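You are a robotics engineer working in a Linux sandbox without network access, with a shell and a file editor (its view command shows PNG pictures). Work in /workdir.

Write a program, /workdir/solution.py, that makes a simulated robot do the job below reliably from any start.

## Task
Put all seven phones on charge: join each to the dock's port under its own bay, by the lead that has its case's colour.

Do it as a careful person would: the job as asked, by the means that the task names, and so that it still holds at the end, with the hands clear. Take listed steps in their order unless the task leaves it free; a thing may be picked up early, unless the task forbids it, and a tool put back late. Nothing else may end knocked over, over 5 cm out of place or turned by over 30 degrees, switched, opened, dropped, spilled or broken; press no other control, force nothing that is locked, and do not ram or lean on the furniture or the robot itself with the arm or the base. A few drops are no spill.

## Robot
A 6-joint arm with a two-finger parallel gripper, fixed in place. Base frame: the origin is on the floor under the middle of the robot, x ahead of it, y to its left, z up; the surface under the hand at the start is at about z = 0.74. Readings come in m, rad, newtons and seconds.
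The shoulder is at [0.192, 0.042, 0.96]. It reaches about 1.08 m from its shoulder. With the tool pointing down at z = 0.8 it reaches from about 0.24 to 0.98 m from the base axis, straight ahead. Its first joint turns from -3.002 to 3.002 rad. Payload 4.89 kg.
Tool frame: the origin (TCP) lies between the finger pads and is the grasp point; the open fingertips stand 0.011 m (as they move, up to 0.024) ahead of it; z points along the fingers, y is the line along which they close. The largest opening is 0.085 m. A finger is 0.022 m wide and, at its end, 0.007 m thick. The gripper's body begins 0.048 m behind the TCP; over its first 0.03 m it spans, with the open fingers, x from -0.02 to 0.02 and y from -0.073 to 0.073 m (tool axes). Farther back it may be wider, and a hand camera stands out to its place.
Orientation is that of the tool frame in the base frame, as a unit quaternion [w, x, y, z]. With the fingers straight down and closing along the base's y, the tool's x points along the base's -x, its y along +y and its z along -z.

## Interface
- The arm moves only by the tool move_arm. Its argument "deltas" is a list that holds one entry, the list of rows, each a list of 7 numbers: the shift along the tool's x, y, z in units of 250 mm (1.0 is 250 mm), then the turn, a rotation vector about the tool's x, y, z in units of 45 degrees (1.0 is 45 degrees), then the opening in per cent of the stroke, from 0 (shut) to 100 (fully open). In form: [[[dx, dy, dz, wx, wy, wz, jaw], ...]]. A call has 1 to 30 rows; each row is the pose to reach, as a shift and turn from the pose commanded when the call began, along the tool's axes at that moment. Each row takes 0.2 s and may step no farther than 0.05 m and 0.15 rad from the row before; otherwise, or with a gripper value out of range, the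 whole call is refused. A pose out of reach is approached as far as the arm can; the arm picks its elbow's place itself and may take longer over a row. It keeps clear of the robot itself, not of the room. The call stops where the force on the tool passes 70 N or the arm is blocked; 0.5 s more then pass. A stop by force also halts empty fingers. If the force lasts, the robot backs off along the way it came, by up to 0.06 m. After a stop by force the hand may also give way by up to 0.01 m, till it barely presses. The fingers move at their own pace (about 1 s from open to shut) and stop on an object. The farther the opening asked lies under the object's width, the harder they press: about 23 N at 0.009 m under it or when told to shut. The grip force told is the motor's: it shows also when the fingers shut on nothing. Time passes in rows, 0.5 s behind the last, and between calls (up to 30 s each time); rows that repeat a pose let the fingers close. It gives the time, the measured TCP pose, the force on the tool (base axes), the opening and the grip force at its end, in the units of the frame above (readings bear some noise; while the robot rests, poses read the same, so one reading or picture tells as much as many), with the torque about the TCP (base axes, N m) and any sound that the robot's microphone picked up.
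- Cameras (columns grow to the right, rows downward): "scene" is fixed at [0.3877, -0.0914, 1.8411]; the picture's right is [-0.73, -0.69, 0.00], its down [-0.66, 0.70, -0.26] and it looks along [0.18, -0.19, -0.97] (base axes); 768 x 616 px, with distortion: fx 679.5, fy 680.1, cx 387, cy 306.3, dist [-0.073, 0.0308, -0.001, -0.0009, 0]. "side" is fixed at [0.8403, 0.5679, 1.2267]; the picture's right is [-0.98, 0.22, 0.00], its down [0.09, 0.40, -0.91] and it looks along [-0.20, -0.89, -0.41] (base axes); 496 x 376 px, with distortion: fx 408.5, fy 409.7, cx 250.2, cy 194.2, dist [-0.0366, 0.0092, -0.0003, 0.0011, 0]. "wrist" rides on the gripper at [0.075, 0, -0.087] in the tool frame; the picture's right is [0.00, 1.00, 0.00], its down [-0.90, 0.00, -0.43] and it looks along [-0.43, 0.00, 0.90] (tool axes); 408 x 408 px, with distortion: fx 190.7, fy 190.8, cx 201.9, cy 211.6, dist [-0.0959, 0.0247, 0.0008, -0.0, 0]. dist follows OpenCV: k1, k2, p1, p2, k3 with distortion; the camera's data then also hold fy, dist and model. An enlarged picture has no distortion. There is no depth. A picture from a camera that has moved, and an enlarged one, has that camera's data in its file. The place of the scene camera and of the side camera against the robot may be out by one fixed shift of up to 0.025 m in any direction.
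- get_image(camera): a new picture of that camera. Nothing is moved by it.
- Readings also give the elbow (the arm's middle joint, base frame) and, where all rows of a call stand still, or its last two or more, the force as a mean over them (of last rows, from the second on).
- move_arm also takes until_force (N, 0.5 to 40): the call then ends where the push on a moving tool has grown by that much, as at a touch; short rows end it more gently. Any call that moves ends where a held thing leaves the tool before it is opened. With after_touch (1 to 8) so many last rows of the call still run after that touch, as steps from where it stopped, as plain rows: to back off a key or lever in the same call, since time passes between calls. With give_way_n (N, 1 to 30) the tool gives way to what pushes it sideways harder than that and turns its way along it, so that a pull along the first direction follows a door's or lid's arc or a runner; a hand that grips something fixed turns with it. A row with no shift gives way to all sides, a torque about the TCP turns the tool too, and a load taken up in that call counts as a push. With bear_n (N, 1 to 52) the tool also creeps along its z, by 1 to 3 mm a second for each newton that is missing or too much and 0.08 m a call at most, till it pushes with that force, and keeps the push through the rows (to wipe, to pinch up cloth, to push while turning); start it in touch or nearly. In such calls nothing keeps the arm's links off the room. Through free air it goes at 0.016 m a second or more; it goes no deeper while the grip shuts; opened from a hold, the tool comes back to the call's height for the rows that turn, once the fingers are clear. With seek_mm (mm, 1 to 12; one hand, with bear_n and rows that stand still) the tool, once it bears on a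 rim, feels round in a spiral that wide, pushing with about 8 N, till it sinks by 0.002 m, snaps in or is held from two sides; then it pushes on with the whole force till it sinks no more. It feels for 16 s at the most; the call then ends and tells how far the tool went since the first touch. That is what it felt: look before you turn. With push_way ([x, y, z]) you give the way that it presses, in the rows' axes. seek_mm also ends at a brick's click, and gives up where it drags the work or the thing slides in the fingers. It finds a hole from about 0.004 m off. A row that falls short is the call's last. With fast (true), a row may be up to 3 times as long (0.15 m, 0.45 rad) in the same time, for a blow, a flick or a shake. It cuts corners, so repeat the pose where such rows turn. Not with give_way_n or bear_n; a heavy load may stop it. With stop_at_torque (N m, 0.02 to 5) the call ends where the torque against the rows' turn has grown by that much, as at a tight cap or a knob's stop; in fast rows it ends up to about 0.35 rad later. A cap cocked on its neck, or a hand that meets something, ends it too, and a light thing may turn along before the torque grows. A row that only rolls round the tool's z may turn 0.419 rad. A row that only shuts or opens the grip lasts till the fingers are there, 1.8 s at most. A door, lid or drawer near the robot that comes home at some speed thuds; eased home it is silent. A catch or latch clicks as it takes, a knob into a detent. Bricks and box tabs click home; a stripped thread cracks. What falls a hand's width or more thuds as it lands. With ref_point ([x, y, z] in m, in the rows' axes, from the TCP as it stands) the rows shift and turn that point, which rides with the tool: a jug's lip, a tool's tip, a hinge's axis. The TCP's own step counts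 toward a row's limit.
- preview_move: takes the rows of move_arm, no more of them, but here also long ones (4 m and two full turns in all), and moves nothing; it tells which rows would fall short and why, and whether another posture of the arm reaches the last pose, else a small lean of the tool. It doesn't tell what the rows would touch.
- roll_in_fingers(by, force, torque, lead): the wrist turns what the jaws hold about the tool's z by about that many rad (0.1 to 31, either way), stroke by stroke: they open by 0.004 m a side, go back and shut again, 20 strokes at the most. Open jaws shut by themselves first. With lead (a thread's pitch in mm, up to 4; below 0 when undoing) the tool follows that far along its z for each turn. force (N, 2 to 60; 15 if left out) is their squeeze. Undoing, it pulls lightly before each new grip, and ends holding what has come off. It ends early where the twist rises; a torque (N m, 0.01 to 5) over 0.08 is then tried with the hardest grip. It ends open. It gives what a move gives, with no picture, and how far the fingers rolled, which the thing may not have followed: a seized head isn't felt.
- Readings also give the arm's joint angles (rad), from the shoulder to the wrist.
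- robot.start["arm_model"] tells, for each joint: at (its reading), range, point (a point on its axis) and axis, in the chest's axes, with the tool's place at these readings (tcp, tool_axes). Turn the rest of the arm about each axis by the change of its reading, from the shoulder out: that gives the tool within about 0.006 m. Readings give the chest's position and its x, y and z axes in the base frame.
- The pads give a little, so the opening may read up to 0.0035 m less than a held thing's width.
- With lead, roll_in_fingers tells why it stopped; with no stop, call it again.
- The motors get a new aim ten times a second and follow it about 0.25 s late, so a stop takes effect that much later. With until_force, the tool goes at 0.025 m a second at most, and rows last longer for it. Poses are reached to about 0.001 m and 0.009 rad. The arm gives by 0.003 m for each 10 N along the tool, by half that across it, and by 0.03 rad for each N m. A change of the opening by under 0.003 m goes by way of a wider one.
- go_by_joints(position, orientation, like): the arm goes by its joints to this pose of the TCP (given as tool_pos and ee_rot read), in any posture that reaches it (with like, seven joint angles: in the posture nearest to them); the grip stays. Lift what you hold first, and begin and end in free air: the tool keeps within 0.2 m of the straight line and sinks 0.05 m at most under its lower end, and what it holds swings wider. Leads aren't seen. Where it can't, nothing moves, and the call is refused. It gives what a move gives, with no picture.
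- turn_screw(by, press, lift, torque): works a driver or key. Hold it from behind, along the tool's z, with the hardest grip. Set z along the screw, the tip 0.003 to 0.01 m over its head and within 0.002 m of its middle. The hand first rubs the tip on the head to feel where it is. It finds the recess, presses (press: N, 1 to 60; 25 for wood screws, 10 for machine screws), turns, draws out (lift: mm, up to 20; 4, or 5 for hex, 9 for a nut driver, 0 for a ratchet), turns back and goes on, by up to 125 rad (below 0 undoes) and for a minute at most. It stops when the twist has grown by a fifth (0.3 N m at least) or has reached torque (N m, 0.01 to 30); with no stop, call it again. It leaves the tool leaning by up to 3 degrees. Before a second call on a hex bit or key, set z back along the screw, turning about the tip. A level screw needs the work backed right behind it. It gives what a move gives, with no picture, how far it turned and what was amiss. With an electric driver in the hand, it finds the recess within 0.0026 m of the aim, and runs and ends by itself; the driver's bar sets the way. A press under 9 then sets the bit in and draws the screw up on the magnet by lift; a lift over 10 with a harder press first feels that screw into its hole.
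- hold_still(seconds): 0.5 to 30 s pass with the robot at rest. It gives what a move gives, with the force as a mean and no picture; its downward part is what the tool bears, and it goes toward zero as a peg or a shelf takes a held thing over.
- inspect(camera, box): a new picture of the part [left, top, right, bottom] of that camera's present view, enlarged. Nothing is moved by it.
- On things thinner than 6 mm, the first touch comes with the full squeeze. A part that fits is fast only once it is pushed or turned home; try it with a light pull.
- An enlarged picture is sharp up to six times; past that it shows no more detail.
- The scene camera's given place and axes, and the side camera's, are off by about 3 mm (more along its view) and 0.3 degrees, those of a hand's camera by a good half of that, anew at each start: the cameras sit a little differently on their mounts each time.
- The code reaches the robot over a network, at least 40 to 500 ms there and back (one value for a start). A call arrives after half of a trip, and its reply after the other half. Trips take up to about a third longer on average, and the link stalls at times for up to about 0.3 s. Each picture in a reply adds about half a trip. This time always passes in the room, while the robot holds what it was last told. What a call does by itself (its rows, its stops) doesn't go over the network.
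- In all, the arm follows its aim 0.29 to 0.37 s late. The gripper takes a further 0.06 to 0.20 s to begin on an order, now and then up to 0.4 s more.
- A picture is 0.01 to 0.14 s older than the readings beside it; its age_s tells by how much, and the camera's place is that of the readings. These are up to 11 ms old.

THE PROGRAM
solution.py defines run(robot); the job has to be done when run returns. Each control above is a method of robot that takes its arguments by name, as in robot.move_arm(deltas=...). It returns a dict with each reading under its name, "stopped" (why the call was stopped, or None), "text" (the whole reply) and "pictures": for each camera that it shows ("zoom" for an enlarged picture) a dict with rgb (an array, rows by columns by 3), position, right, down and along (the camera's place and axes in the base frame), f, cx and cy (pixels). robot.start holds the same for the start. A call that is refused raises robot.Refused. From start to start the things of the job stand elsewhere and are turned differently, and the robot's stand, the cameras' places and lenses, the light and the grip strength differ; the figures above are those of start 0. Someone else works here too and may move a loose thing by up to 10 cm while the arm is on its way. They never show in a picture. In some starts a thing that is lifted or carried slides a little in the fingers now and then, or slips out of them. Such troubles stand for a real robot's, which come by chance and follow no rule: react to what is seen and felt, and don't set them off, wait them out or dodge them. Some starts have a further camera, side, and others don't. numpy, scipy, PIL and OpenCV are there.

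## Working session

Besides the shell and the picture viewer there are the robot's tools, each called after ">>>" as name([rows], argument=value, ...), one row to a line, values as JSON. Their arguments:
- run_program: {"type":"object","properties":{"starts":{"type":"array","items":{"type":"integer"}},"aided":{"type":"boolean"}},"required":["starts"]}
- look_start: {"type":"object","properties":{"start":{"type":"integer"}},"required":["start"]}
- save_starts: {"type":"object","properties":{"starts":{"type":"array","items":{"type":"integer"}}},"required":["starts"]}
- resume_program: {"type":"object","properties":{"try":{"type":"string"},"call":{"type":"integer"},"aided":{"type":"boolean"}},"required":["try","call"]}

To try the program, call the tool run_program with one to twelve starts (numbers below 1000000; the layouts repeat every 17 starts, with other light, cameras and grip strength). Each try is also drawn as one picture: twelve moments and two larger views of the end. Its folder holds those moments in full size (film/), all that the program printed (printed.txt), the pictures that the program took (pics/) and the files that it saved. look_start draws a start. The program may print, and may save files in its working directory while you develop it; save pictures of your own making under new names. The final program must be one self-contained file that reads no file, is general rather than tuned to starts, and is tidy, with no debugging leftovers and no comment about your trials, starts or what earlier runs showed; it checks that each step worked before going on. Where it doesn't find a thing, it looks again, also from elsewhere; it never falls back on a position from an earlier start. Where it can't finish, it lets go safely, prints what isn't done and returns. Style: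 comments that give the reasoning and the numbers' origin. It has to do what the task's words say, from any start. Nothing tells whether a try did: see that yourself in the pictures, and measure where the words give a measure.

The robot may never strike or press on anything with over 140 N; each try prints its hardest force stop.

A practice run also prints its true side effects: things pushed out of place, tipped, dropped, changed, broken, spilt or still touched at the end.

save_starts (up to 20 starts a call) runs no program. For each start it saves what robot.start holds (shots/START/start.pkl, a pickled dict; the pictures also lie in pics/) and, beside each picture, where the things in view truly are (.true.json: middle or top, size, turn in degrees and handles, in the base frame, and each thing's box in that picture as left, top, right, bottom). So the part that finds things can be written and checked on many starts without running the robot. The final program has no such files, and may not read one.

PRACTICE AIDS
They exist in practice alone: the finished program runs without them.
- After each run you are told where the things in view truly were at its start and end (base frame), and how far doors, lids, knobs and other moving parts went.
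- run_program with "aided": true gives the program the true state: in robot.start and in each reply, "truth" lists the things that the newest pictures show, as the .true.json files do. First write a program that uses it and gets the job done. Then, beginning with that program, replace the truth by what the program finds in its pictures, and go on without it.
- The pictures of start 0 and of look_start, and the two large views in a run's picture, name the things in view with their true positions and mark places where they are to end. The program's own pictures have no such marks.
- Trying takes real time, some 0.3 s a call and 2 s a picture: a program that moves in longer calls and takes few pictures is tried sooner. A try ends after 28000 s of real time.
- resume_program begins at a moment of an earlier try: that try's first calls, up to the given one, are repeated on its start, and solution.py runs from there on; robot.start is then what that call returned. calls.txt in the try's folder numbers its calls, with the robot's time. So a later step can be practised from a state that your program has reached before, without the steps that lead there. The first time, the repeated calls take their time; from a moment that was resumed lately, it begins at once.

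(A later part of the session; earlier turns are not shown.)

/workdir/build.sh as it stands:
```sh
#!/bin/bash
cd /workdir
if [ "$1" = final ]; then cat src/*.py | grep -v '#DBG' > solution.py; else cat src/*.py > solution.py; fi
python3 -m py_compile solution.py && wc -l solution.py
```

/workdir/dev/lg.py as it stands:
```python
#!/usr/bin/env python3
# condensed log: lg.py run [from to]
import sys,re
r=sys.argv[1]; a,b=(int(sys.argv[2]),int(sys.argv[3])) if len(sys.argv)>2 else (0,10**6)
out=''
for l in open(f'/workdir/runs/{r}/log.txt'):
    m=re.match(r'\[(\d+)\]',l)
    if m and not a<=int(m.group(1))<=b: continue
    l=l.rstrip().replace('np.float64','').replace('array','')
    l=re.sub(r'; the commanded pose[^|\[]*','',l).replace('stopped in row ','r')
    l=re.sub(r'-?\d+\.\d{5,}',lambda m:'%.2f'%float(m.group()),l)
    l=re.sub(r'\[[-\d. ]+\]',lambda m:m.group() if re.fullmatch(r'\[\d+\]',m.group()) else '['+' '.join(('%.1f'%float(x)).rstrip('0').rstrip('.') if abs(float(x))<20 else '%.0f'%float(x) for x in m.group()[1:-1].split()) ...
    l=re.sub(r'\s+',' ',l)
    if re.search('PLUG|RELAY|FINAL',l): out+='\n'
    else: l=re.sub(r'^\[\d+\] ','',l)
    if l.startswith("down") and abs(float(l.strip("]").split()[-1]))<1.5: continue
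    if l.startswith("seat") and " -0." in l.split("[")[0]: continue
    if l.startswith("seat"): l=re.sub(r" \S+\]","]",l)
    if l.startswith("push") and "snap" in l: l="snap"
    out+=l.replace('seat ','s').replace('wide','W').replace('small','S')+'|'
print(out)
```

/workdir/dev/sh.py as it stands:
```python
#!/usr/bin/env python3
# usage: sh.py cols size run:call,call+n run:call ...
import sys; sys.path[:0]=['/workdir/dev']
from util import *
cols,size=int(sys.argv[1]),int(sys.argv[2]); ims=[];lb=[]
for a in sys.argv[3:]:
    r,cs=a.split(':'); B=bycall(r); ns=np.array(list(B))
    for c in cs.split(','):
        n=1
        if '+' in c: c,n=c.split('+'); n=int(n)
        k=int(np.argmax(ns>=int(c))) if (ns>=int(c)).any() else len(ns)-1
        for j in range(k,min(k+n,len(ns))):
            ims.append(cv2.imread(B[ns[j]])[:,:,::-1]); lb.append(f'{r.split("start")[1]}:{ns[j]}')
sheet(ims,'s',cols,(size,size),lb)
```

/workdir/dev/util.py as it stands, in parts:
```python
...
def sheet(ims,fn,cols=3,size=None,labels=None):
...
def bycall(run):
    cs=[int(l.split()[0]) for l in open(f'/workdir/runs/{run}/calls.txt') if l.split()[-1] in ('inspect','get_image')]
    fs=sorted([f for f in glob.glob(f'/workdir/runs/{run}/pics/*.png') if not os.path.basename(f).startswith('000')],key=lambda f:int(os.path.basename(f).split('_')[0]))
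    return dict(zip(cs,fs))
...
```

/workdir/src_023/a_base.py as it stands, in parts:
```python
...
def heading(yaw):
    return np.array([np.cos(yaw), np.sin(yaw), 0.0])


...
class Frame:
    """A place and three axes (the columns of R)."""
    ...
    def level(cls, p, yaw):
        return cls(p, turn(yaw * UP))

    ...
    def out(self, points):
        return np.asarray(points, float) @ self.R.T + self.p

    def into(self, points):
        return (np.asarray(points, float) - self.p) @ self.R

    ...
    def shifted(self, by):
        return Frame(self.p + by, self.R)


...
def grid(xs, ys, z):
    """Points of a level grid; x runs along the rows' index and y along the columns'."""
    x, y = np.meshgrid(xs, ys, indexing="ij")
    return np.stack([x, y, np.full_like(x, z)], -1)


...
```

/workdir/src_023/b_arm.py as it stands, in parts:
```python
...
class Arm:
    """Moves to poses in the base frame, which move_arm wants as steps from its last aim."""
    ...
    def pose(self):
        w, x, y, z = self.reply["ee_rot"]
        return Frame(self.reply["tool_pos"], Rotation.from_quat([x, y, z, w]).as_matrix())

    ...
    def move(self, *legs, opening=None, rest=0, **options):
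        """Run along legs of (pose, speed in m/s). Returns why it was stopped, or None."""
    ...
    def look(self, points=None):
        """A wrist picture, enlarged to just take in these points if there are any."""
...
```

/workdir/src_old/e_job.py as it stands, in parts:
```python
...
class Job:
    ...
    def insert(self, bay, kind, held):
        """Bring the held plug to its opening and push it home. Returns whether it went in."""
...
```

```bash
cd /workdir && python3 dev/lg.py 023_start267 200 520 | cut -c1-250; grep -h ">" runs/023*/log.txt | cut -c1-120 | sed 's/^\[[0-9]*\] *//' | cut -c1-60 | sort | uniq -c; grep -c "left the tool" runs/023*/log.txt
```

```text
laid [-93 -30 7] [-96 36 -0] 381 [-34 36] v0|
[205] PLUG 3 W [-93 -70]|plug 0.82 [(0.74)] [-95 -70] 3|room -4 0.0|grip 0.0161 5|snap|s3 W 0.89 [1.4]|
[216] PLUG 3 S [-63 14]|plug 0.87 [(0.65)] [-53 25] 9|room -6 0.0|grip 0.0124 5|snap|s3 W 0.87 [1.2]|s3 S 0.87 [1.6]|
[227] RELAY 4 for 4 from [-255 366] to -128 under [] 381 False|cable 0 0.79 [-1.2 0.6]|pinch 0.0027|laid [-89 -19 -4] [-111 54 -35] 385 [-19 81] v-4|
[241] RELAY 4 for 4 from [-255 -108] to -128 under [] 385 True|cable 0 0.81 [-0.6 -0]|pinch 0.003|laid [-87 -24 -3] [-110 34 -34] 385 [-29 60] v-4|
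[253] PLUG 4 W [-87 -152]|plug 0.91 [(0.74)] [-89 -151] 0|room -4 0.0|grip 0.0162 5|snap|s4 W 0.91 [1.4]|
[264] PLUG 4 S [-79 -76]|plug 0.91 [(0.72)] [-82 -81] -30|room -6 0.0|grip 0.0128 5|push [0.4 0.6 -0.5] [-2.3 -0.3 -1.1] 0.0128|push [0.9 -0 -1.1] [-7.9 0.1 -0.5] 0.0117|s4 W 0.91 [1.4]|
[279] PLUG 4 S [-82 -81]|plug 0.91 [(0.71)] [-81 -81] -1|room -6 0.0|grip 0.0128 5|push [0.7 0.8 -0.5] [-2.5 -0.1 -0.9] 0.0124|push [5 -3.4 -1] [-8.5 0.1 0.3] 0.007|s4 W 0.91 [1.4]|
[294] PLUG 4 S [-81 -81]|plug 0.91 [(0.71)] [-81 -81] 2|room -6 0.0|grip 0.0125 5|push [0.4 0.6 0.5] [-2.2 -0.3 -1.1] 0.0125|push [1.2 0.5 0.9] [-7.9 -0.2 -0.2] 0.0115|s4 W 0.91 [1]|
[309] UNPLUG 4 W|grip 0.0163 5|> None | pop | [0.9 -0.4 -0.7] []|
[326] RELAY 4 for 4 from [-244 -129] to -128 under [] 385 True|cable 0 0.79 [-0 -0]|pinch 0.0026|laid [-89 -27 0] [-103 41 -19] 381 [-27 58] v-4|
[338] RELAY 4 for 4 from [-254 -123] to -128 under [] 381 True|cable 0 0.81 [-0 -0]|pinch 0.0028|laid [-92 -29 0] [-99 37 -22] 385 [-29 56] v-4|
[350] PLUG 4 W [-92 -157]|plug 0.91 [(0.74)] [-93 -156] 0|room -4 0.0|grip 0.0159 5|snap|s4 W 0.91 [1.2]|
[361] PLUG 4 S [-67 -73]|plug 0.91 [(0.71)] [-78 -77] -23|room -6 0.0|grip 0.0125 5|push [0.2 0.5 0.7] [-1.8 -0.1 -0.7] 0.0125|push [0.5 0.4 1.2] [-7.8 -0.2 -0.5] 0.0116|s4 W 0.91 [1.4]|
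[376] PLUG 4 S [-78 -77]|plug 0.91 [(0.71)] [-77 -76] -1|room -6 0.0|grip 0.0127 5|push [0.6 0.5 0.2] [-2.2 0.3 -1.8] 0.0127|push [0.8 0.3 0.1] [-8 0.1 -0.4] 0.0118|s4 W 0.91 [1.2]|
[391] PLUG 4 S [-77 -76]|plug 0.91 [(0.71)] [-76 -77] -2|room -6 0.0|grip 0.0129 5|push [0.6 0.5 0.8] [-1.5 -0.5 -0.9] 0.0129|push [1.4 -1.2 3.2] [-7.8 0.1 -0.3] 0.0126|s4 W 0.91 [1.2]|
[406] UNPLUG 4 W|grip 0.0162 5|> None | pop | [-0.4 1.2 -0.3] []|
[423] RELAY 4 for 4 from [-239 -126] to -143 under [] 385 True|cable 0 0.79 [-0.6 -0.6]|pinch 0.0027|laid [-88 -31 -5] [-99 34 -26] 385 [-35 55] v-4|
[435] PLUG 4 W [-88 -174]|plug 0.91 [(0.74)] [-89 -171] 0|room -4 0.0|grip 0.016 5|snap|s4 W 0.91 [1.4]|
[446] PLUG 4 S [-69 -91]|plug 0.91 [(0.71)] [-74 -93] -34|room -6 0.0|grip 0.0127 5|push [-0.2 0.5 0.1] [-2.6 0.3 0] 0.0127|push [0.2 1.3 0.8] [-7.9 0 -0.4] 0.0114|s4 W 0.91 [1]|
[461] PLUG 4 S [-74 -93]|plug 0.91 [(0.71)] [-72 -92] -4|room -6 0.0|grip 0.0127 5|push [0.4 0.5 0.3] [-1.8 0.2 -0.3] 0.0127|push [1 0.4 0.5] [-7.9 0.1 -0.3] 0.0117|s4 W 0.91 [1.2]|
[476] PLUG 4 S [-72 -92]|plug 0.91 [(0.71)] [-72 -92] -4|room -6 0.0|grip 0.0127 5|push [-0.5 -0.2 0.8] [-2.7 0.4 -1.3] 0.0127|push [-0 0.5 1.1] [-7.8 -0.5 -0.2] 0.012|s4 W 0.91 [1]|
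[491] UNPLUG 4 W|down [0.5 0.6 2]|grip 0.016 5|> None | pop | [-0.8 0.2 0.5] []|
[508] RELAY 4 for 4 from [-240 -112] to -113 under [] 385 True|cable 0 0.82 [-0 -0]|pinch 0.0032|laid [-90 -31 -0] [-104 39 -24] 381 [-31 58] v-4|
[520] RELAY 4 for 4 from [-254 -109] to -113 under [] 381 True|
      1 > None | pop | [ 0.9 -0.4 -0.7] []
      1 > None | pop | [-0.4  1.2 -0.3] []
      1 > None | pop | [-0.8  0.2  0.5] []
      1 > None | pop | [0.3 0.4 0.7] []
      1 > by joints
      1 > out of reach |  | [ 0.1  0.1 -0.2] ["out of reach, approac
      1 > out of reach |  | [ 0.2  0.2 -0.3] ["out of reach, approac
      1 > stopped in row 13: the held thing left the tool; the comma
      1 > stopped in row 19: the held thing left the tool; the comma
      3 > stopped in row 3: it sank and bears again, or is held from
      1 > stopped in row 3: the held thing left the tool; the comman
runs/023_start256/log.txt:0
runs/023_start257/log.txt:0
runs/023_start258/log.txt:1
runs/023_start259/log.txt:0
runs/023_start260/log.txt:0
runs/023_start262/log.txt:0
runs/023_start264/log.txt:1
runs/023_start265/log.txt:0
runs/023_start267/log.txt:1
runs/023_start269/log.txt:0
runs/023_start270/log.txt:0
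runs/023_start271/log.txt:0
```

```bash
cd /workdir && python3 dev/sh.py 4 480 023_start258:206,215,222,376 023_start264:56,65,72,106
```

```text
(no output)
```

View /workdir/v/s.png

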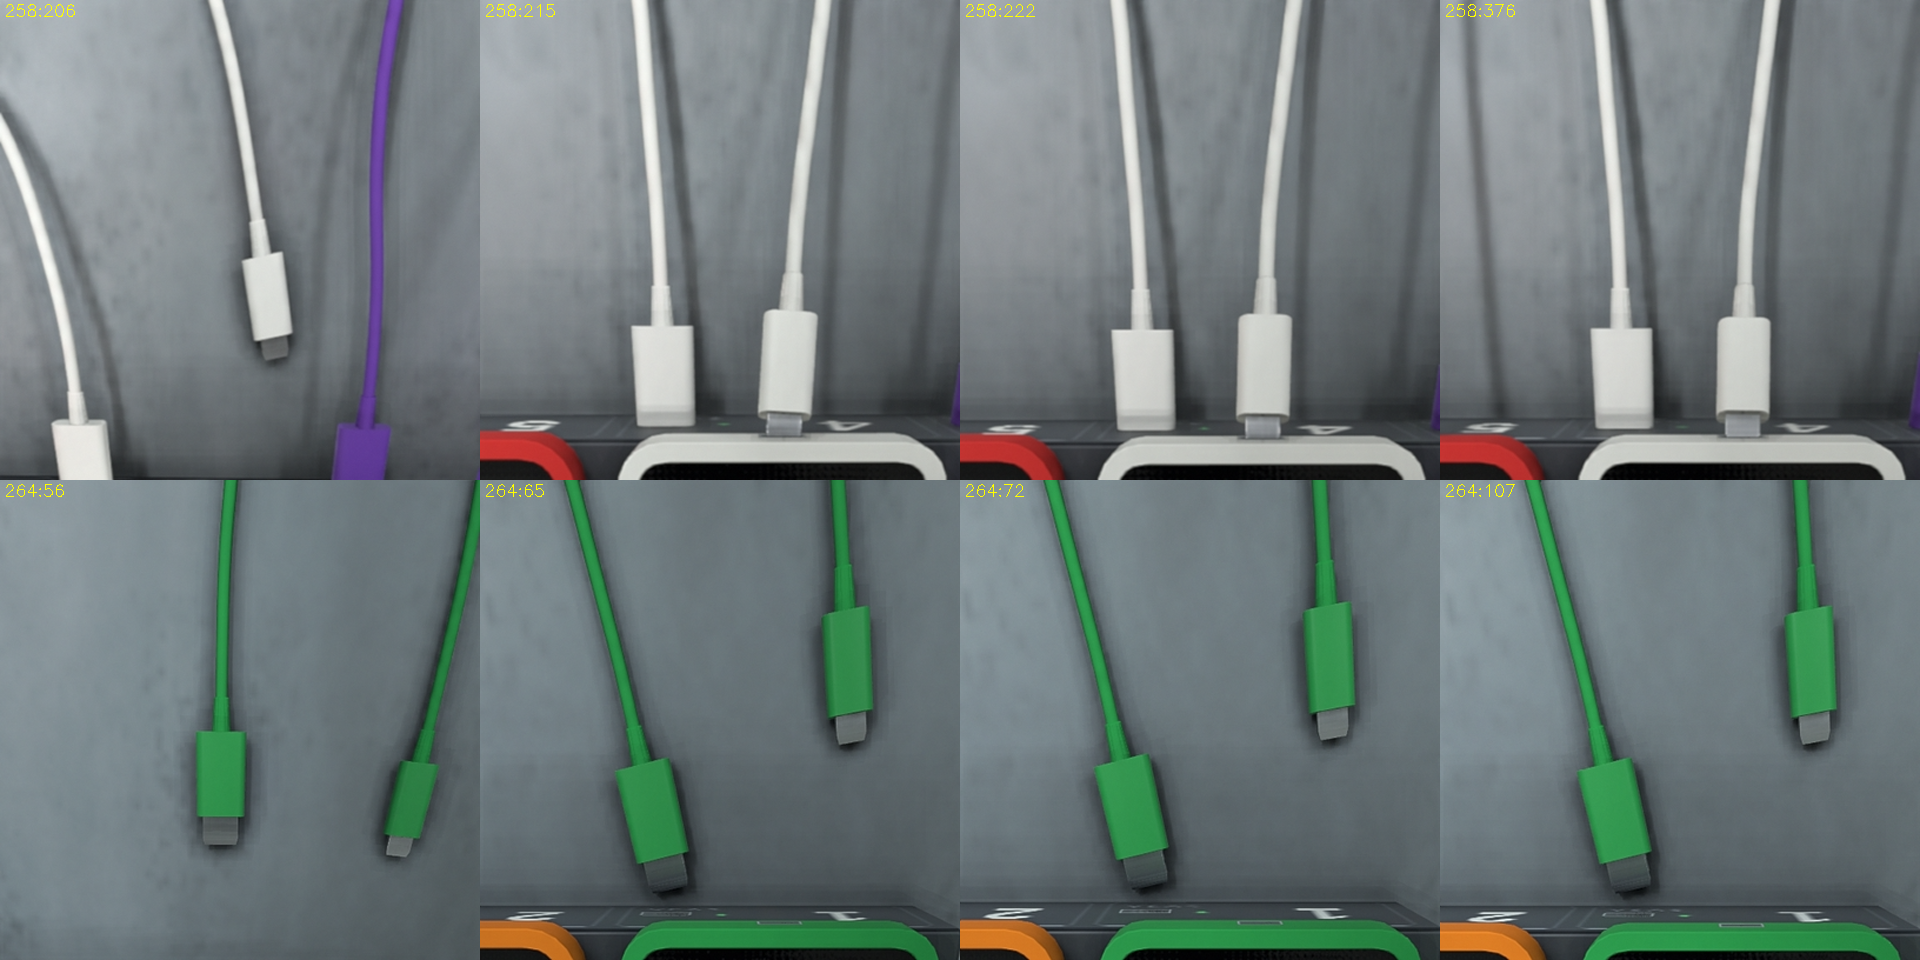

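```bash
cd /workdir && python3 dev/lg.py 023_start267 0 200 | grep -E "RELAY 4|left the" | cut -c1-300; grep -B3 -A3 "left the tool" runs/023_start267/log.txt | cut -c1-150; python3 dev/sh.py 4 480 023_start267:266,272,279,287,368,398,453,468; python3 dev/odd.py $(ls runs | grep ^023 | grep -v -E "258|264|267") | grep -E "==|push|>" | cut -c1-230
```

```text
[127] RELAY 4 for 2 from [-254 -47] to 370 under [] 385 True|cable 0 0.82 [-0 -0]|pinch 0.0028|laid [-87 -34 -1] [-129 2 -60] 381 [-34 49] v-20|
[562]   down [-1.45 -0.24  0.38]
[563]   grip 0.0127 5
[565]   push [ 0.66 -0.45 -0.02] [-2.55  0.42 -1.  ]  0.0127
[567]     > stopped in row 3: the held thing left the tool; the commanded pose is now the measured one |  | [-5.55  5.38  0.21] []
[567]   push [8.87 4.92 6.38] [-7.73 -0.12  0.21]  0.0
[571]   seat 4 wide 0.91 [1.8 0.4]
[571]   seat 4 small 0.11 [-11.  -2.]
== 023_start256
[228] RELAY 4 for 4 from [-220 -586] to -128 385 True|> out of reach | | [0.2 0.2 -0.3] ["out of reach, approached as far as the arm can: row 15 (row 15: the arm would meet the robot's body; short by 0.019 m and 0.052 rad)"]|> out
== 023_start257Traceback (most recent call last):
  File "/workdir/dev/odd.py", line 19, in <module>
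    odd|= not m or float(m.group(1))<.82 or float(m.group(2))>0
                                            ~~~~~^^^^^^^^^^^^
ValueError: could not convert string to float: '0.2]'
```

View /workdir/v/s.png

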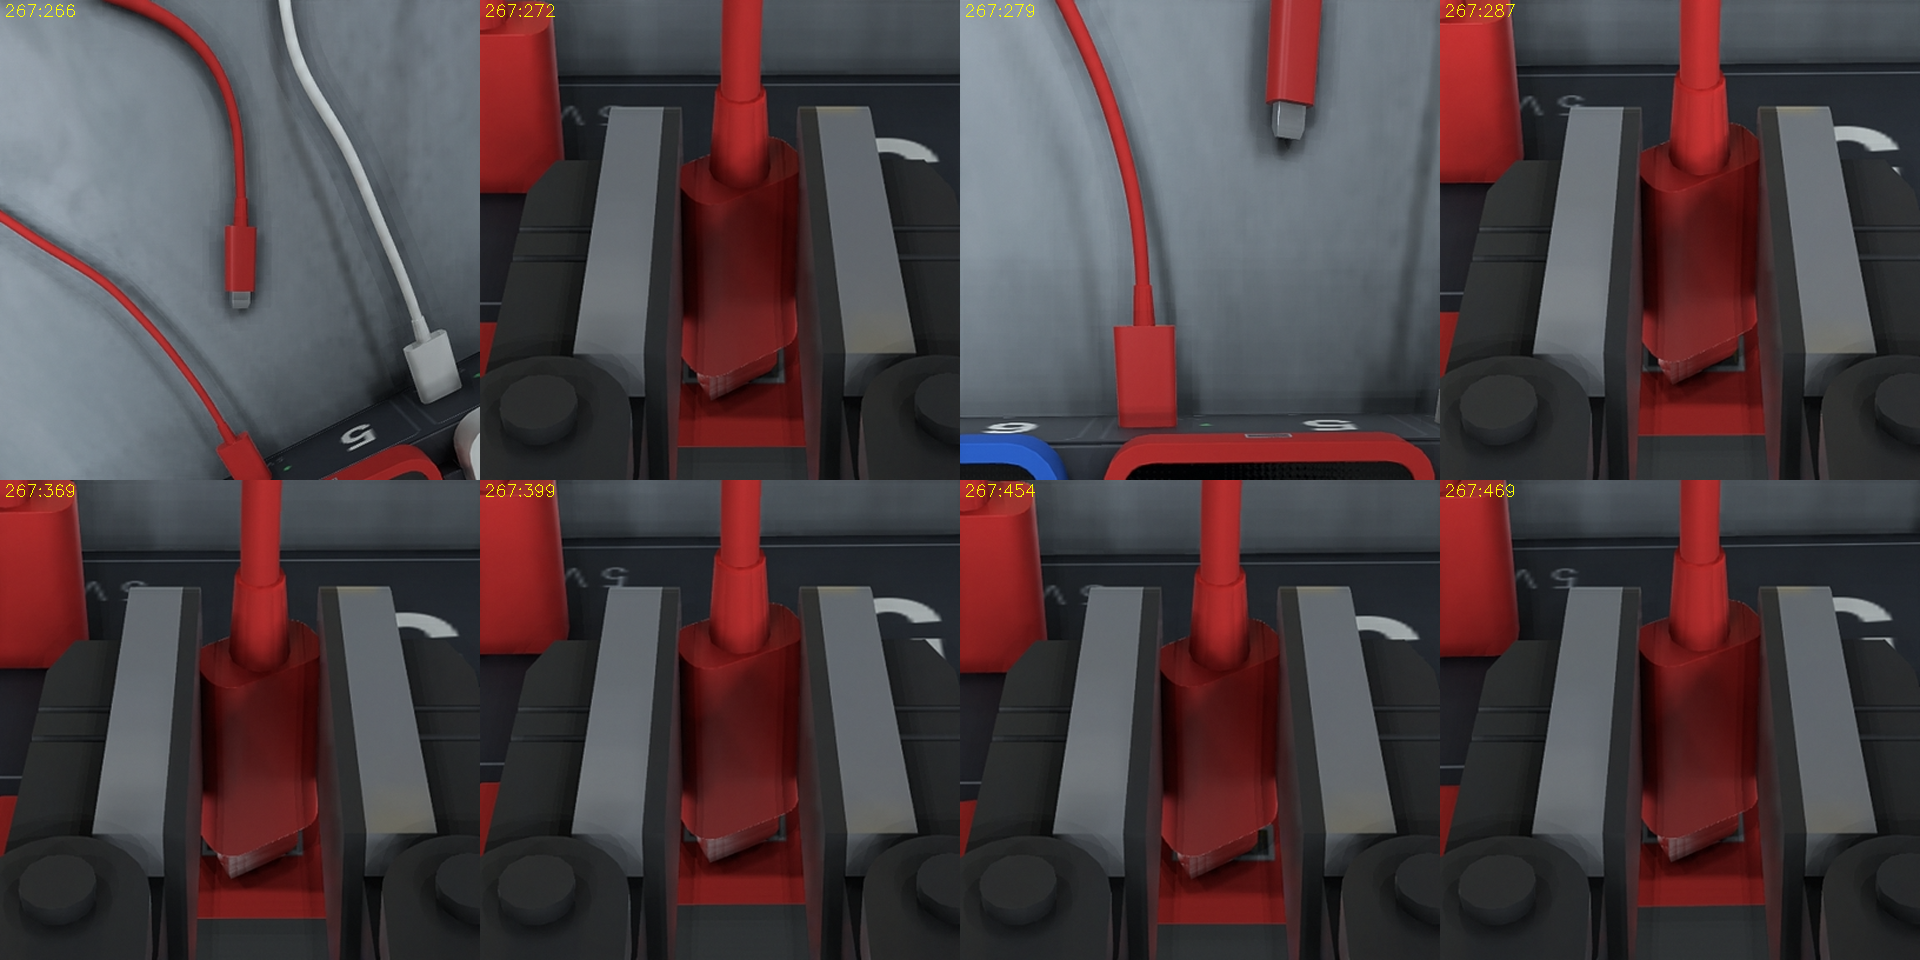

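```bash
cd /workdir && python3 dev/lg.py 023_start267 0 145 | grep -E "RELAY|EXAM" | cut -c1-200; ls runs/023_start267/map_* | head -9 | xargs -n1 basename | tr '\n' ' '; cat dev/mp.py | head -20; python3 dev/mp.py 2 023_start267:26,54,104,141
```

```text
[26] RELAY 1 for 0 from [-278 208] to 370 under [] 385 False|cable 0 0.81 [-0.6 0.6]|pinch 0.003|laid [-89 -29 6] [-91 38 1] 385 [-34 39] v0|
[40] RELAY 2 for 0 from [-210 132] to -460 under [] 385 True|cable 0 0.84 [-0 -0.6]|pinch 0.0031|laid [-53 -32 -3] [-58 39 -1] 385 [-33 40] v0|
[55] RELAY 0 for 0 from [-297 63] to 224 under [] 377 False|cable 0 0.77 [-0.6 -0.6]|pinch 0.0032|laid [-93 -28 11] [-94 35 0] 381 [-37 35] v0|
[91] RELAY 1 for 1 from [-253 365] to 136 under [] 385 False|cable 0 0.79 [-1.2 0.6]|pinch 0.0027|laid [-92 -33 0] [-92 35 -3] 385 [-34 37] v0|
[127] RELAY 4 for 2 from [-254 -47] to 370 under [] 385 True|cable 0 0.82 [-0 -0]|pinch 0.0028|laid [-87 -34 -1] [-129 2 -60] 381 [-34 49] v-20|
[141] RELAY 2 for 2 from [-219 -462] to 48 under [] 385 True|cable 0 0.85 [-0.6 -0.6]|
map_026.png map_040.png map_055.png map_069.png map_105.png map_141.png map_157.png map_193.png map_205.png #!/usr/bin/env python3
# mp.py cols run:call[:y0:y1] ...  newest map at or before that call
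import sys,glob,cv2,numpy as np; sys.path[:0]=['/workdir/dev']
from util import sheet
ims=[];lb=[]
for a in sys.argv[2:]:
    r,cs,*ys=a.split(':'); fs={int(f[-8:-4].strip('_')):f for f in glob.glob(f'/workdir/runs/{r}/map_*.png')}
    for c in cs.split(','):
        k=max(n for n in fs if n<=int(c)); im=cv2.imread(fs[k])[60:,:,::-1]
        if ys: im=im[:,480-int(ys[1]):480-int(ys[0])]
        ims.append(im); lb.append(f'{r[4:]}:{k}')
sheet(ims,'s',int(sys.argv[1]),None,lb)
```

View /workdir/v/s.png

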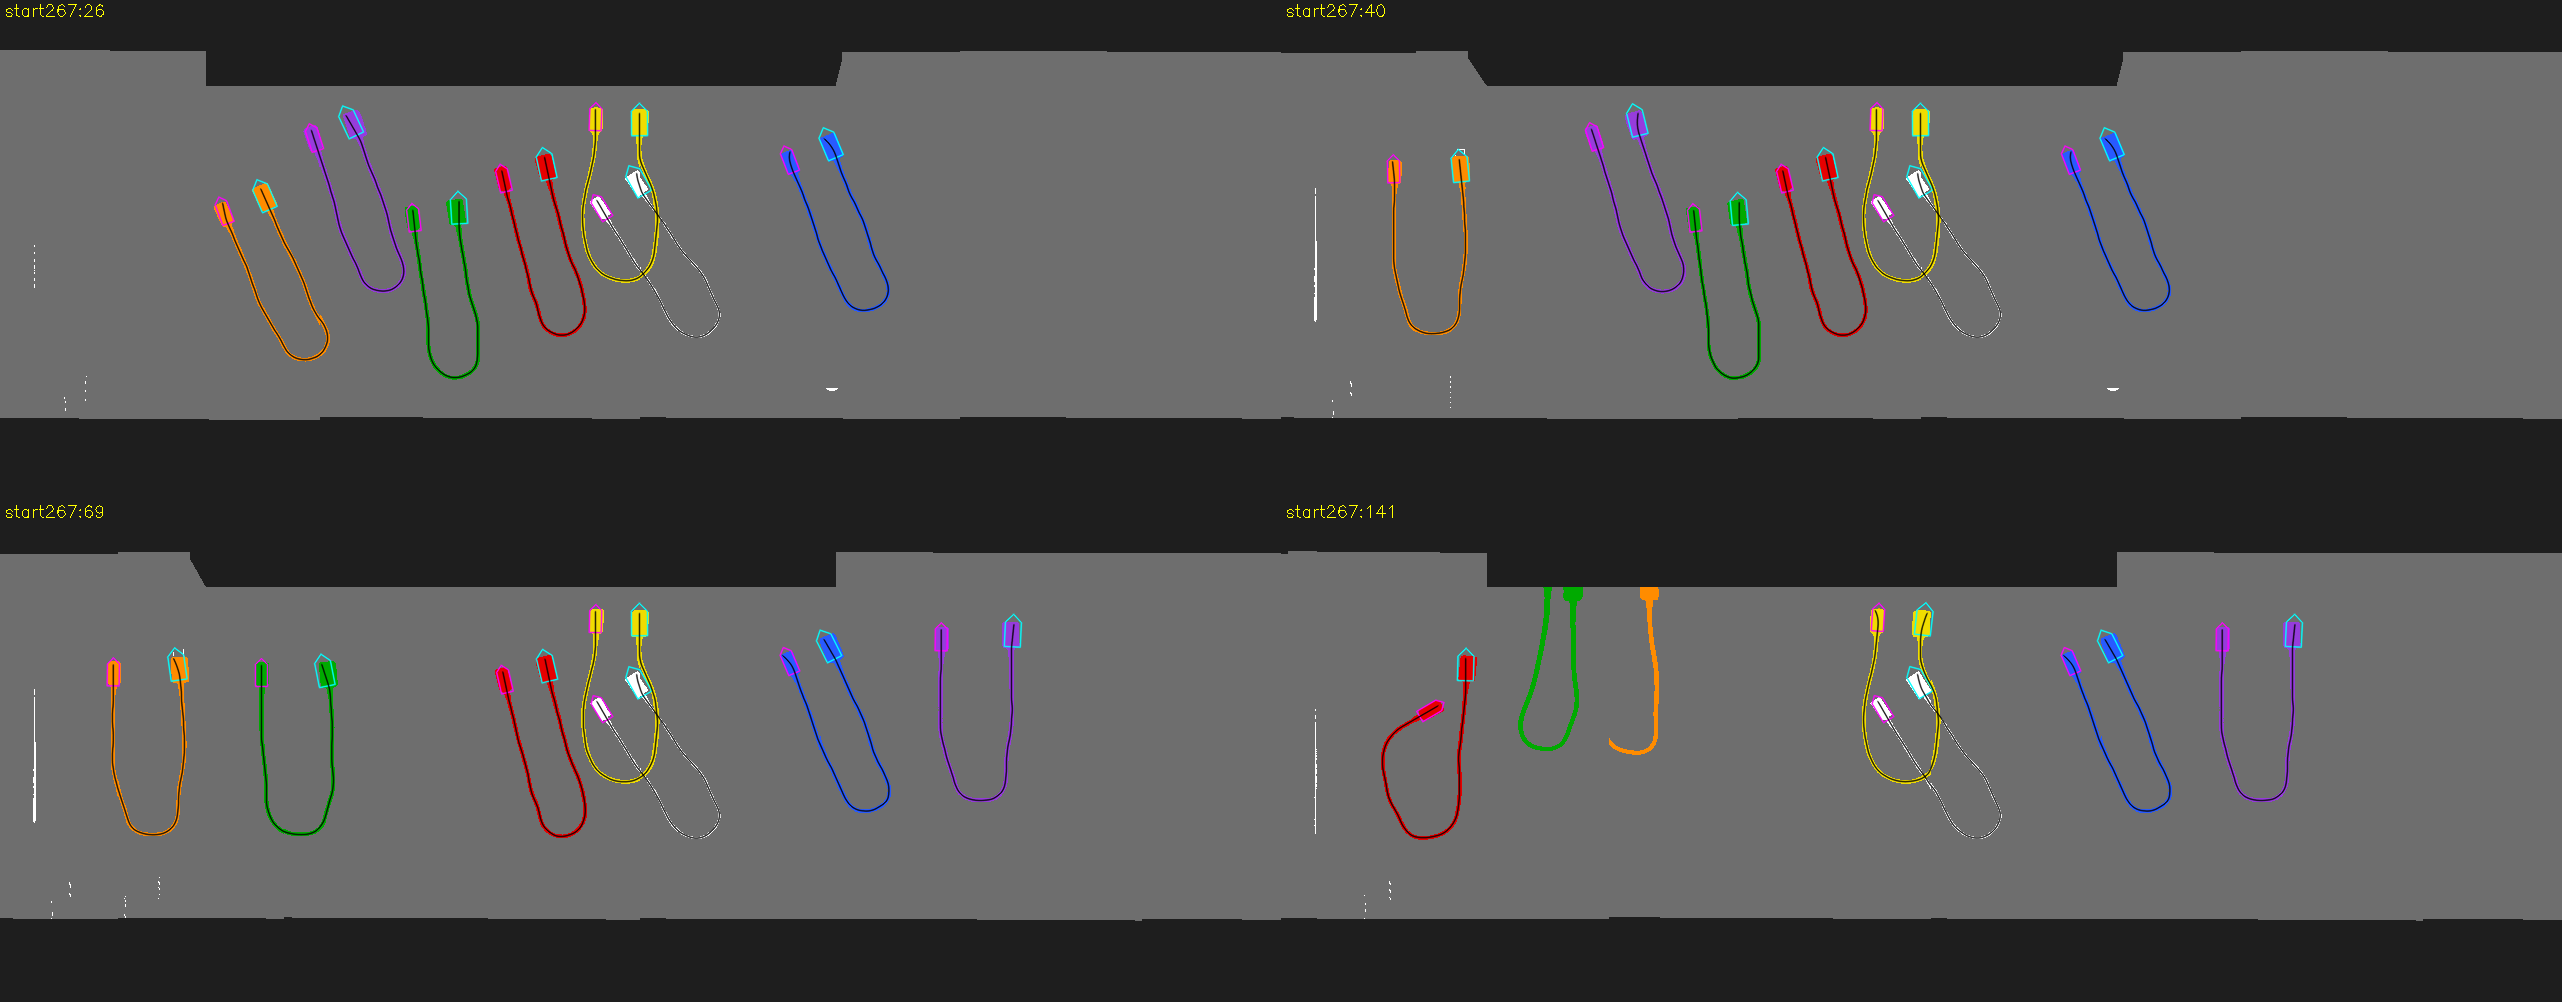

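```bash
cd /workdir && sed -n 126,142p runs/023_start267/calls.txt | tr '\n' ';'; ls runs/023_start267/film runs/023_start267/pics | head -18 | tr '\n' ' '; cat > solution.py <<'EOF'
def run(robot):
    print(robot.start["tool_pos"], robot.start["clock"], robot.start["text"][:300])
    for cam in ("scene", "side", "wrist"):
        try:
            robot.get_image(camera=cam)
        except robot.Refused as e:
            print(cam, e)
EOF
```

```text
126 315.9 s move_arm;127 316.0 s inspect;128 320.3 s move_arm;129 320.4 s inspect;130 322.1 s move_arm;131 327.3 s move_arm;132 329.4 s move_arm;133 334.6 s move_arm;134 340.5 s move_arm;135 346.7 s move_arm;136 348.2 s move_arm;137 349.6 s move_arm;138 353.5 s move_arm;139 353.6 s inspect;140 356.4 s move_arm;141 356.5 s inspect;142 357.4 s preview_move;runs/023_start267/film: 00_0s.png 01_55s.png 02_112s.png 03_185s.png 04_302s.png 05_477s.png 06_773s.png 07_964s.png 08_1188s.png 09_1469s.png 10_1814s.png 11_2179s.png  runs/023_start267/pics: 000_scene.json 000_scene.png 000_side.json 
```

>>> resume_program(try="023_start267", call=133)

```text
start 267: the program ran to its end; ended at 333 s after 3 calls; force stops 0; side effects: cd red lead is still touched; picture: runs/024_start267/film.png
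truly, at the start (base frame, m): green charging lead middle [0.484, -0.24, 0.742]; green wide plug middle [0.552, -0.318, 0.744], turned -126.0 degrees; green small plug middle [0.578, -0.282, 0.743], turned -126.0 degrees; orange charging lead middle [0.613, -0.135, 0.742]; orange wide plug middle [0.699, -0.192, 0.744], turned -111.0 degrees; orange small plug middle [0.715, -0.151, 0.743], turned -111.0 degrees; purple charging lead middle [0.605, -0.242, 0.742]; purple wide plug middle [0.686, -0.307, 0.744], turned -117.0 degrees; purple small plug middle [0.705, -0.268, 0.743], turned -117.0 degrees; white charging lead middle [0.351, -0.422, 0.742]; white wide plug middle [0.445, -0.464, 0.744], turned -102.0 degrees; white small plug middle [0.454, -0.421, 0.743], turned -102.0 degrees; red charging lead middle [0.444, -0.342, 0.742]; red wide plug middle [0.521, -0.412, 0.744], turned -120.0 degrees; red small plug middle [0.542, -0.373, 0.743], turned -120.0 degrees; blue charging lead middle [0.249, -0.568, 0.742]
truly, at the end (base frame, m): green charging lead middle [0.7, -0.201, 0.764]; green wide plug middle [0.757, -0.283, 0.764], turned -135.0 degrees; green small plug middle [0.777, -0.261, 0.799], turned -135.0 degrees; orange charging lead middle [0.639, -0.262, 0.765]; orange wide plug middle [0.694, -0.346, 0.764], turned -135.0 degrees; orange small plug middle [0.715, -0.323, 0.799], turned -135.0 degrees; purple charging lead middle [0.165, -0.669, 0.742]; purple wide plug middle [0.214, -0.765, 0.744], turned -134.0 degrees; purple small plug middle [0.256, -0.718, 0.743], turned -139.0 degrees; white charging lead middle [0.351, -0.422, 0.742]; white wide plug middle [0.445, -0.464, 0.744], turned -102.0 degrees; white small plug middle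 [0.454, -0.421, 0.743], turned -102.0 degrees; red charging lead middle [0.511, -0.378, 0.904]; red wide plug middle [0.487, -0.398, 0.803], turned -119.0 degrees; red small plug middle [0.516, -0.347, 0.805], turned -121.0 degrees; blue charging lead middle [0.249, -0.568, 0.742]
[0.5181, -0.3827, 0.9939] 332.9 clock: 332.9
tool_pos: [0.5181, -0.3827, 0.9939]
ee_rot: [0.0, 0.866, 0.501, -0.001]
ft_force: [-0.5, -0.5, 0.3]
moment: [0.01, 0.04, -0.03]
finger_gap: 0.001
grasp_force: 35.3
joint angles: [-0.922, 0.269, 0.0, 1.649, 1.92, 1.573, 1.171]
elbow: [0.1358, -0.0832, 1.3706]
joints allow a turn about th
```

>>> resume_program(try="023_start267", call=134)

```text
start 267: the program ran to its end; ended at 339 s after 3 calls; force stops 0; side effects: cd red lead is still touched; picture: runs/025_start267/film.png
truly, at the start (base frame, m): green charging lead middle [0.484, -0.24, 0.742]; green wide plug middle [0.552, -0.318, 0.744], turned -126.0 degrees; green small plug middle [0.578, -0.282, 0.743], turned -126.0 degrees; orange charging lead middle [0.613, -0.135, 0.742]; orange wide plug middle [0.699, -0.192, 0.744], turned -111.0 degrees; orange small plug middle [0.715, -0.151, 0.743], turned -111.0 degrees; purple charging lead middle [0.605, -0.242, 0.742]; purple wide plug middle [0.686, -0.307, 0.744], turned -117.0 degrees; purple small plug middle [0.705, -0.268, 0.743], turned -117.0 degrees; white charging lead middle [0.351, -0.422, 0.742]; white wide plug middle [0.445, -0.464, 0.744], turned -102.0 degrees; white small plug middle [0.454, -0.421, 0.743], turned -102.0 degrees; red charging lead middle [0.444, -0.342, 0.742]; red wide plug middle [0.521, -0.412, 0.744], turned -120.0 degrees; red small plug middle [0.542, -0.373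, 0.743], turned -120.0 degrees; blue charging lead middle [0.249, -0.568, 0.742]
truly, at the end (base frame, m): green charging lead middle [0.7, -0.201, 0.764]; green wide plug middle [0.757, -0.283, 0.764], turned -135.0 degrees; green small plug middle [0.777, -0.261, 0.799], turned -135.0 degrees; orange charging lead middle [0.639, -0.262, 0.765]; orange wide plug middle [0.694, -0.346, 0.764], turned -135.0 degrees; orange small plug middle [0.715, -0.323, 0.799], turned -135.0 degrees; purple charging lead middle [0.165, -0.669, 0.742]; purple wide plug middle [0.214, -0.765, 0.744], turned -134.0 degrees; purple small plug middle [0.256, -0.718, 0.743], turned -139.0 degrees; white charging lead middle [0.351, -0.422, 0.742]; white wide plug middle [0.445, -0.464, 0.744], turned -102.0 degrees; white small plug middle [0.454, -0.421, 0.743], turned -102.0 degrees; red charging lead middle [0.819, -0.153, 0.906]; red wide plug middle [0.796, -0.17, 0.804], turned -135.0 degrees; red small plug middle [0.837, -0.129, 0.807], turned -136.0 degrees; blue charging lead middle [0.249, -0.568, 0.742]
[0.8213, -0.1554, 0.997] 338.9 clock: 338.9
tool_pos: [0.8213, -0.1554, 0.997]
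ee_rot: [0.0, 0.924, 0.382, 0.001]
ft_force: [-0.4, -0.6, 0.3]
mean force: [0.19, 0.28, -0.33]
moment: [0.03, 0.03, 0.02]
finger_gap: 0.0011
grasp_force: 34.7
joint angles: [-0.375, 0.705, 0.0, 0.979, 1.686, 1.569, 1.983]
elbow: [0.3177, -0.0911, 1.283
```

>>> resume_program(try="023_start267", call=135)

```text
start 267: the program ran to its end; ended at 346 s after 3 calls; force stops 0; side effects: cd red lead is still touched; picture: runs/026_start267/film.png
truly, at the start (base frame, m): green charging lead middle [0.484, -0.24, 0.742]; green wide plug middle [0.552, -0.318, 0.744], turned -126.0 degrees; green small plug middle [0.578, -0.282, 0.743], turned -126.0 degrees; orange charging lead middle [0.613, -0.135, 0.742]; orange wide plug middle [0.699, -0.192, 0.744], turned -111.0 degrees; orange small plug middle [0.715, -0.151, 0.743], turned -111.0 degrees; purple charging lead middle [0.605, -0.242, 0.742]; purple wide plug middle [0.686, -0.307, 0.744], turned -117.0 degrees; purple small plug middle [0.705, -0.268, 0.743], turned -117.0 degrees; white charging lead middle [0.351, -0.422, 0.742]; white wide plug middle [0.445, -0.464, 0.744], turned -102.0 degrees; white small plug middle [0.454, -0.421, 0.743], turned -102.0 degrees; red charging lead middle [0.444, -0.342, 0.742]; red wide plug middle [0.521, -0.412, 0.744], turned -120.0 degrees; red small plug middle [0.542, -0.373, 0.743], turned -120.0 degrees; blue charging lead middle [0.249, -0.568, 0.742]
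truly, at the end (base frame, m): green charging lead middle [0.7, -0.201, 0.764]; green wide plug middle [0.757, -0.283, 0.764], turned -135.0 degrees; green small plug middle [0.777, -0.261, 0.799], turned -135.0 degrees; orange charging lead middle [0.639, -0.262, 0.765]; orange wide plug middle [0.694, -0.346, 0.764], turned -135.0 degrees; orange small plug middle [0.715, -0.323, 0.799], turned -135.0 degrees; purple charging lead middle [0.165, -0.669, 0.742]; purple small plug middle [0.256, -0.718, 0.743], turned -139.0 degrees; white charging lead middle [0.351, -0.422, 0.742]; white wide plug middle [0.445, -0.464, 0.744], turned -102.0 degrees; white small plug middle [0.454, -0.421, 0.743], turned -102.0 degrees; red charging lead middle [0.723, -0.057, 0.758]; red wide plug middle [0.771, -0.146, 0.744], turned -127.0 degrees; red small plug middle [0.813, -0.102, 0.743], turned -142.0 degrees; blue charging lead middle [0.249, -0.568, 0.742]; blue wide plug middle [0.333, -0.628, 0.744], turned -113.0 degrees
[0.6842, -0.0185, 0.8106] 345.0 clock: 345.0
tool_pos: [0.6842, -0.0185, 0.8106]
ee_rot: [0.0, 0.924, 0.382, 0.001]
ft_force: [-0.3, -0.6, 0.8]
moment: [0.01, 0.04, -0.03]
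finger_gap: 0.001
grasp_force: 35.1
joint angles: [-0.246, 0.555, 0.0, 1.77, 2.327, 1.571, 2.112]
elbow: [0.2808, -0.0452, 1.3216]
joints allow a turn about the
```

>>> resume_program(try="023_start267", call=137)

```text
start 267: the program ran to its end; ended at 348 s after 3 calls; force stops 0; side effects: none; picture: runs/027_start267/film.png
truly, at the start (base frame, m): green charging lead middle [0.484, -0.24, 0.742]; green wide plug middle [0.552, -0.318, 0.744], turned -126.0 degrees; green small plug middle [0.578, -0.282, 0.743], turned -126.0 degrees; orange charging lead middle [0.613, -0.135, 0.742]; orange wide plug middle [0.699, -0.192, 0.744], turned -111.0 degrees; orange small plug middle [0.715, -0.151, 0.743], turned -111.0 degrees; purple charging lead middle [0.605, -0.242, 0.742]; purple wide plug middle [0.686, -0.307, 0.744], turned -117.0 degrees; purple small plug middle [0.705, -0.268, 0.743], turned -117.0 degrees; white charging lead middle [0.351, -0.422, 0.742]; white wide plug middle [0.445, -0.464, 0.744], turned -102.0 degrees; white small plug middle [0.454, -0.421, 0.743], turned -102.0 degrees; red charging lead middle [0.444, -0.342, 0.742]; red wide plug middle [0.521, -0.412, 0.744], turned -120.0 degrees; red small plug middle [0.542, -0.373, 0.743], turned -120.0 degrees; blue charging lead middle [0.249, -0.568, 0.742]
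truly, at the end (base frame, m): green charging lead middle [0.7, -0.201, 0.764]; green wide plug middle [0.757, -0.283, 0.764], turned -135.0 degrees; green small plug middle [0.777, -0.261, 0.799], turned -135.0 degrees; orange charging lead middle [0.639, -0.262, 0.765]; orange wide plug middle [0.694, -0.346, 0.764], turned -135.0 degrees; orange small plug middle [0.715, -0.323, 0.799], turned -135.0 degrees; purple charging lead middle [0.165, -0.669, 0.742]; purple small plug middle [0.256, -0.718, 0.743], turned -139.0 degrees; white charging lead middle [0.351, -0.422, 0.742]; white wide plug middle [0.445, -0.464, 0.744], turned -102.0 degrees; white small plug middle [0.454, -0.421, 0.743], turned -102.0 degrees; red charging lead middle [0.722, -0.056, 0.742]; red wide plug middle [0.773, -0.148, 0.744], turned -131.0 degrees; red small plug middle [0.815, -0.104, 0.743], turned -138.0 degrees; blue charging lead middle [0.249, -0.568, 0.742]; blue wide plug middle [0.333, -0.628, 0.744], turned -113.0 degrees
[0.6816, -0.0167, 0.8303] 347.9 clock: 347.9
tool_pos: [0.6816, -0.0167, 0.8303]
ee_rot: [0.0, 0.924, 0.382, 0.001]
ft_force: [-0.5, -0.5, 0.5]
moment: [0.01, 0.04, -0.03]
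finger_gap: 0.013
grasp_force: 0.1
joint angles: [-0.244, 0.518, 0.0, 1.766, 2.288, 1.571, 2.114]
elbow: [0.2678, -0.0412, 1.3296]
joints allow a turn about the
```

>>> resume_program(try="023_start267", call=138)

```text
start 267: the program ran to its end; ended at 352 s after 3 calls; force stops 0; side effects: none; picture: runs/028_start267/film.png
truly, at the start (base frame, m): green charging lead middle [0.484, -0.24, 0.742]; green wide plug middle [0.552, -0.318, 0.744], turned -126.0 degrees; green small plug middle [0.578, -0.282, 0.743], turned -126.0 degrees; orange charging lead middle [0.613, -0.135, 0.742]; orange wide plug middle [0.699, -0.192, 0.744], turned -111.0 degrees; orange small plug middle [0.715, -0.151, 0.743], turned -111.0 degrees; purple charging lead middle [0.605, -0.242, 0.742]; purple wide plug middle [0.686, -0.307, 0.744], turned -117.0 degrees; purple small plug middle [0.705, -0.268, 0.743], turned -117.0 degrees; white charging lead middle [0.351, -0.422, 0.742]; white wide plug middle [0.445, -0.464, 0.744], turned -102.0 degrees; white small plug middle [0.454, -0.421, 0.743], turned -102.0 degrees; red charging lead middle [0.444, -0.342, 0.742]; red wide plug middle [0.521, -0.412, 0.744], turned -120.0 degrees; red small plug middle [0.542, -0.373, 0.743], turned -120.0 degrees; blue charging lead middle [0.249, -0.568, 0.742]
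truly, at the end (base frame, m): green charging lead middle [0.7, -0.201, 0.764]; green wide plug middle [0.757, -0.283, 0.764], turned -135.0 degrees; green small plug middle [0.777, -0.261, 0.799], turned -135.0 degrees; orange charging lead middle [0.639, -0.262, 0.765]; orange wide plug middle [0.694, -0.346, 0.764], turned -135.0 degrees; orange small plug middle [0.715, -0.323, 0.799], turned -135.0 degrees; purple charging lead middle [0.165, -0.669, 0.742]; purple wide plug middle [0.214, -0.765, 0.744], turned -134.0 degrees; purple small plug middle [0.256, -0.718, 0.743], turned -139.0 degrees; white charging lead middle [0.351, -0.422, 0.742]; white wide plug middle [0.445, -0.464, 0.744], turned -102.0 degrees; white small plug middle [0.454, -0.421, 0.743], turned -102.0 degrees; red charging lead middle [0.722, -0.056, 0.742]; red wide plug middle [0.773, -0.148, 0.744], turned -131.0 degrees; red small plug middle [0.815, -0.104, 0.743], turned -138.0 degrees; blue charging lead middle [0.249, -0.568, 0.742]
[0.7685, -0.1685, 1.0261] 351.8 clock: 351.8
tool_pos: [0.7685, -0.1685, 1.0261]
ee_rot: [-0.054, 0.382, 0.922, 0.024]
ft_force: [-0.5, -0.5, 0.5]
moment: [0.01, 0.04, -0.03]
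finger_gap: 0.013
grasp_force: 0.1
joint angles: [-0.433, 0.628, 0.0, 1.009, 1.527, 1.527, 0.349]
elbow: [0.2918, -0.0962, 1.3046]
joints allow a turn about
```

```bash
cd /workdir && ./build.sh && python3 - <<'EOF'
import sys; sys.path.insert(0,'dev')
from util import *
B=bycall('023_start267')
fs=[B[139],B[141]]+sorted(glob.glob('runs/028_start267/pics/*wrist.png'))[-1:]
print(fs)
sheet([cv2.imread(f)[:,:,::-1] for f in fs],'s',3,(480,480))
EOF
```

```text
1503 solution.py
['/workdir/runs/023_start267/pics/173_zoom.png', '/workdir/runs/023_start267/pics/175_zoom.png', 'runs/028_start267/pics/178_wrist.png']
```

View /workdir/v/s.png

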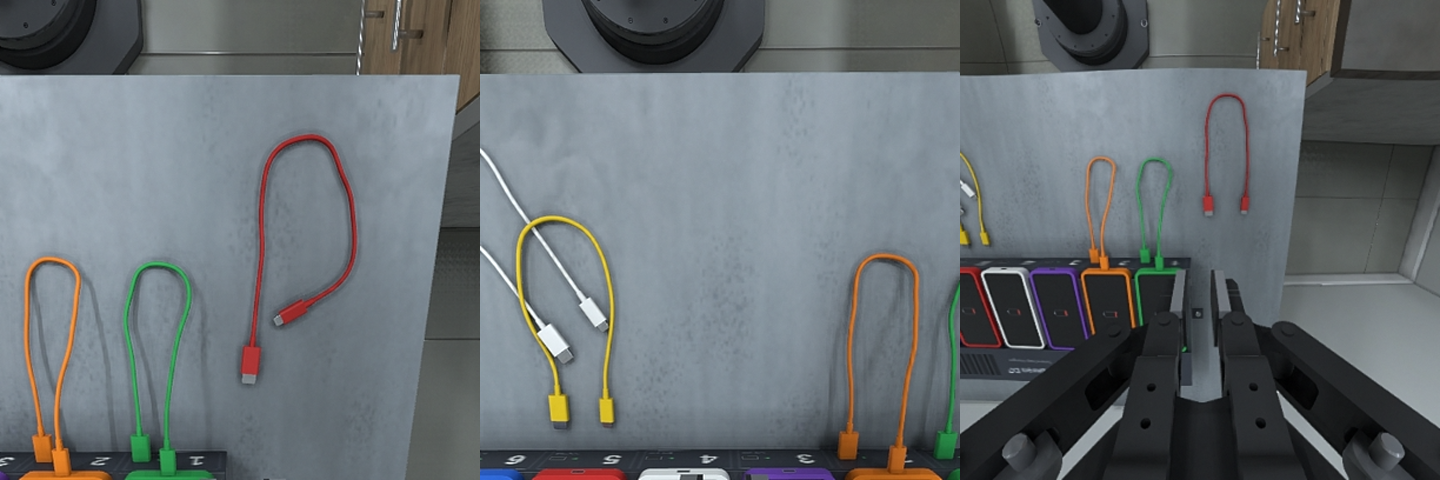

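```bash
cd /workdir && sed -n 56,64p runs/023_start264/calls.txt | tr '\n' ';'; sed -n 207,213p runs/023_start258/calls.txt | tr '\n' ';'; cat src/*.py | sed '/^def run(robot)/,$d' > /tmp/body.py; cat /tmp/body.py > solution.py; cat >> solution.py <<'EOF'
def run(robot):
    arm = Arm(robot); arm.opening = 0
    way = heading(np.radians(-45))
    print(robot.start['grasp_force'], arm.gap)
    for k in range(14):
        arm.look(arm.pose.out(grid([-0.036, 0.022], [-0.02, 0.02], 0.02)))
        s = arm.move((arm.aim.shifted(way * (0.004 if k == 0 else 0.0012)), 0.005), until_force=14)
        print(k, s, round(arm.gap, 4), (Frame.level([0,0,0], np.radians(-45)).into(arm.force)).round(1), arm.heard)
        if s: break
    arm.look(arm.pose.out(grid([-0.036, 0.022], [-0.02, 0.02], 0.02)))
EOF
```

```text
56 146.8 s inspect;57 149.6 s move_arm;58 155.1 s move_arm;59 157.2 s move_arm;60 161.3 s move_arm;61 164.8 s move_arm;62 166.8 s move_arm;63 168.3 s move_arm;64 170.5 s move_arm;207 574.6 s move_arm;208 580.0 s move_arm;209 582.4 s move_arm;210 586.5 s move_arm;211 591.3 s move_arm;212 593.2 s move_arm;213 594.8 s move_arm;
```

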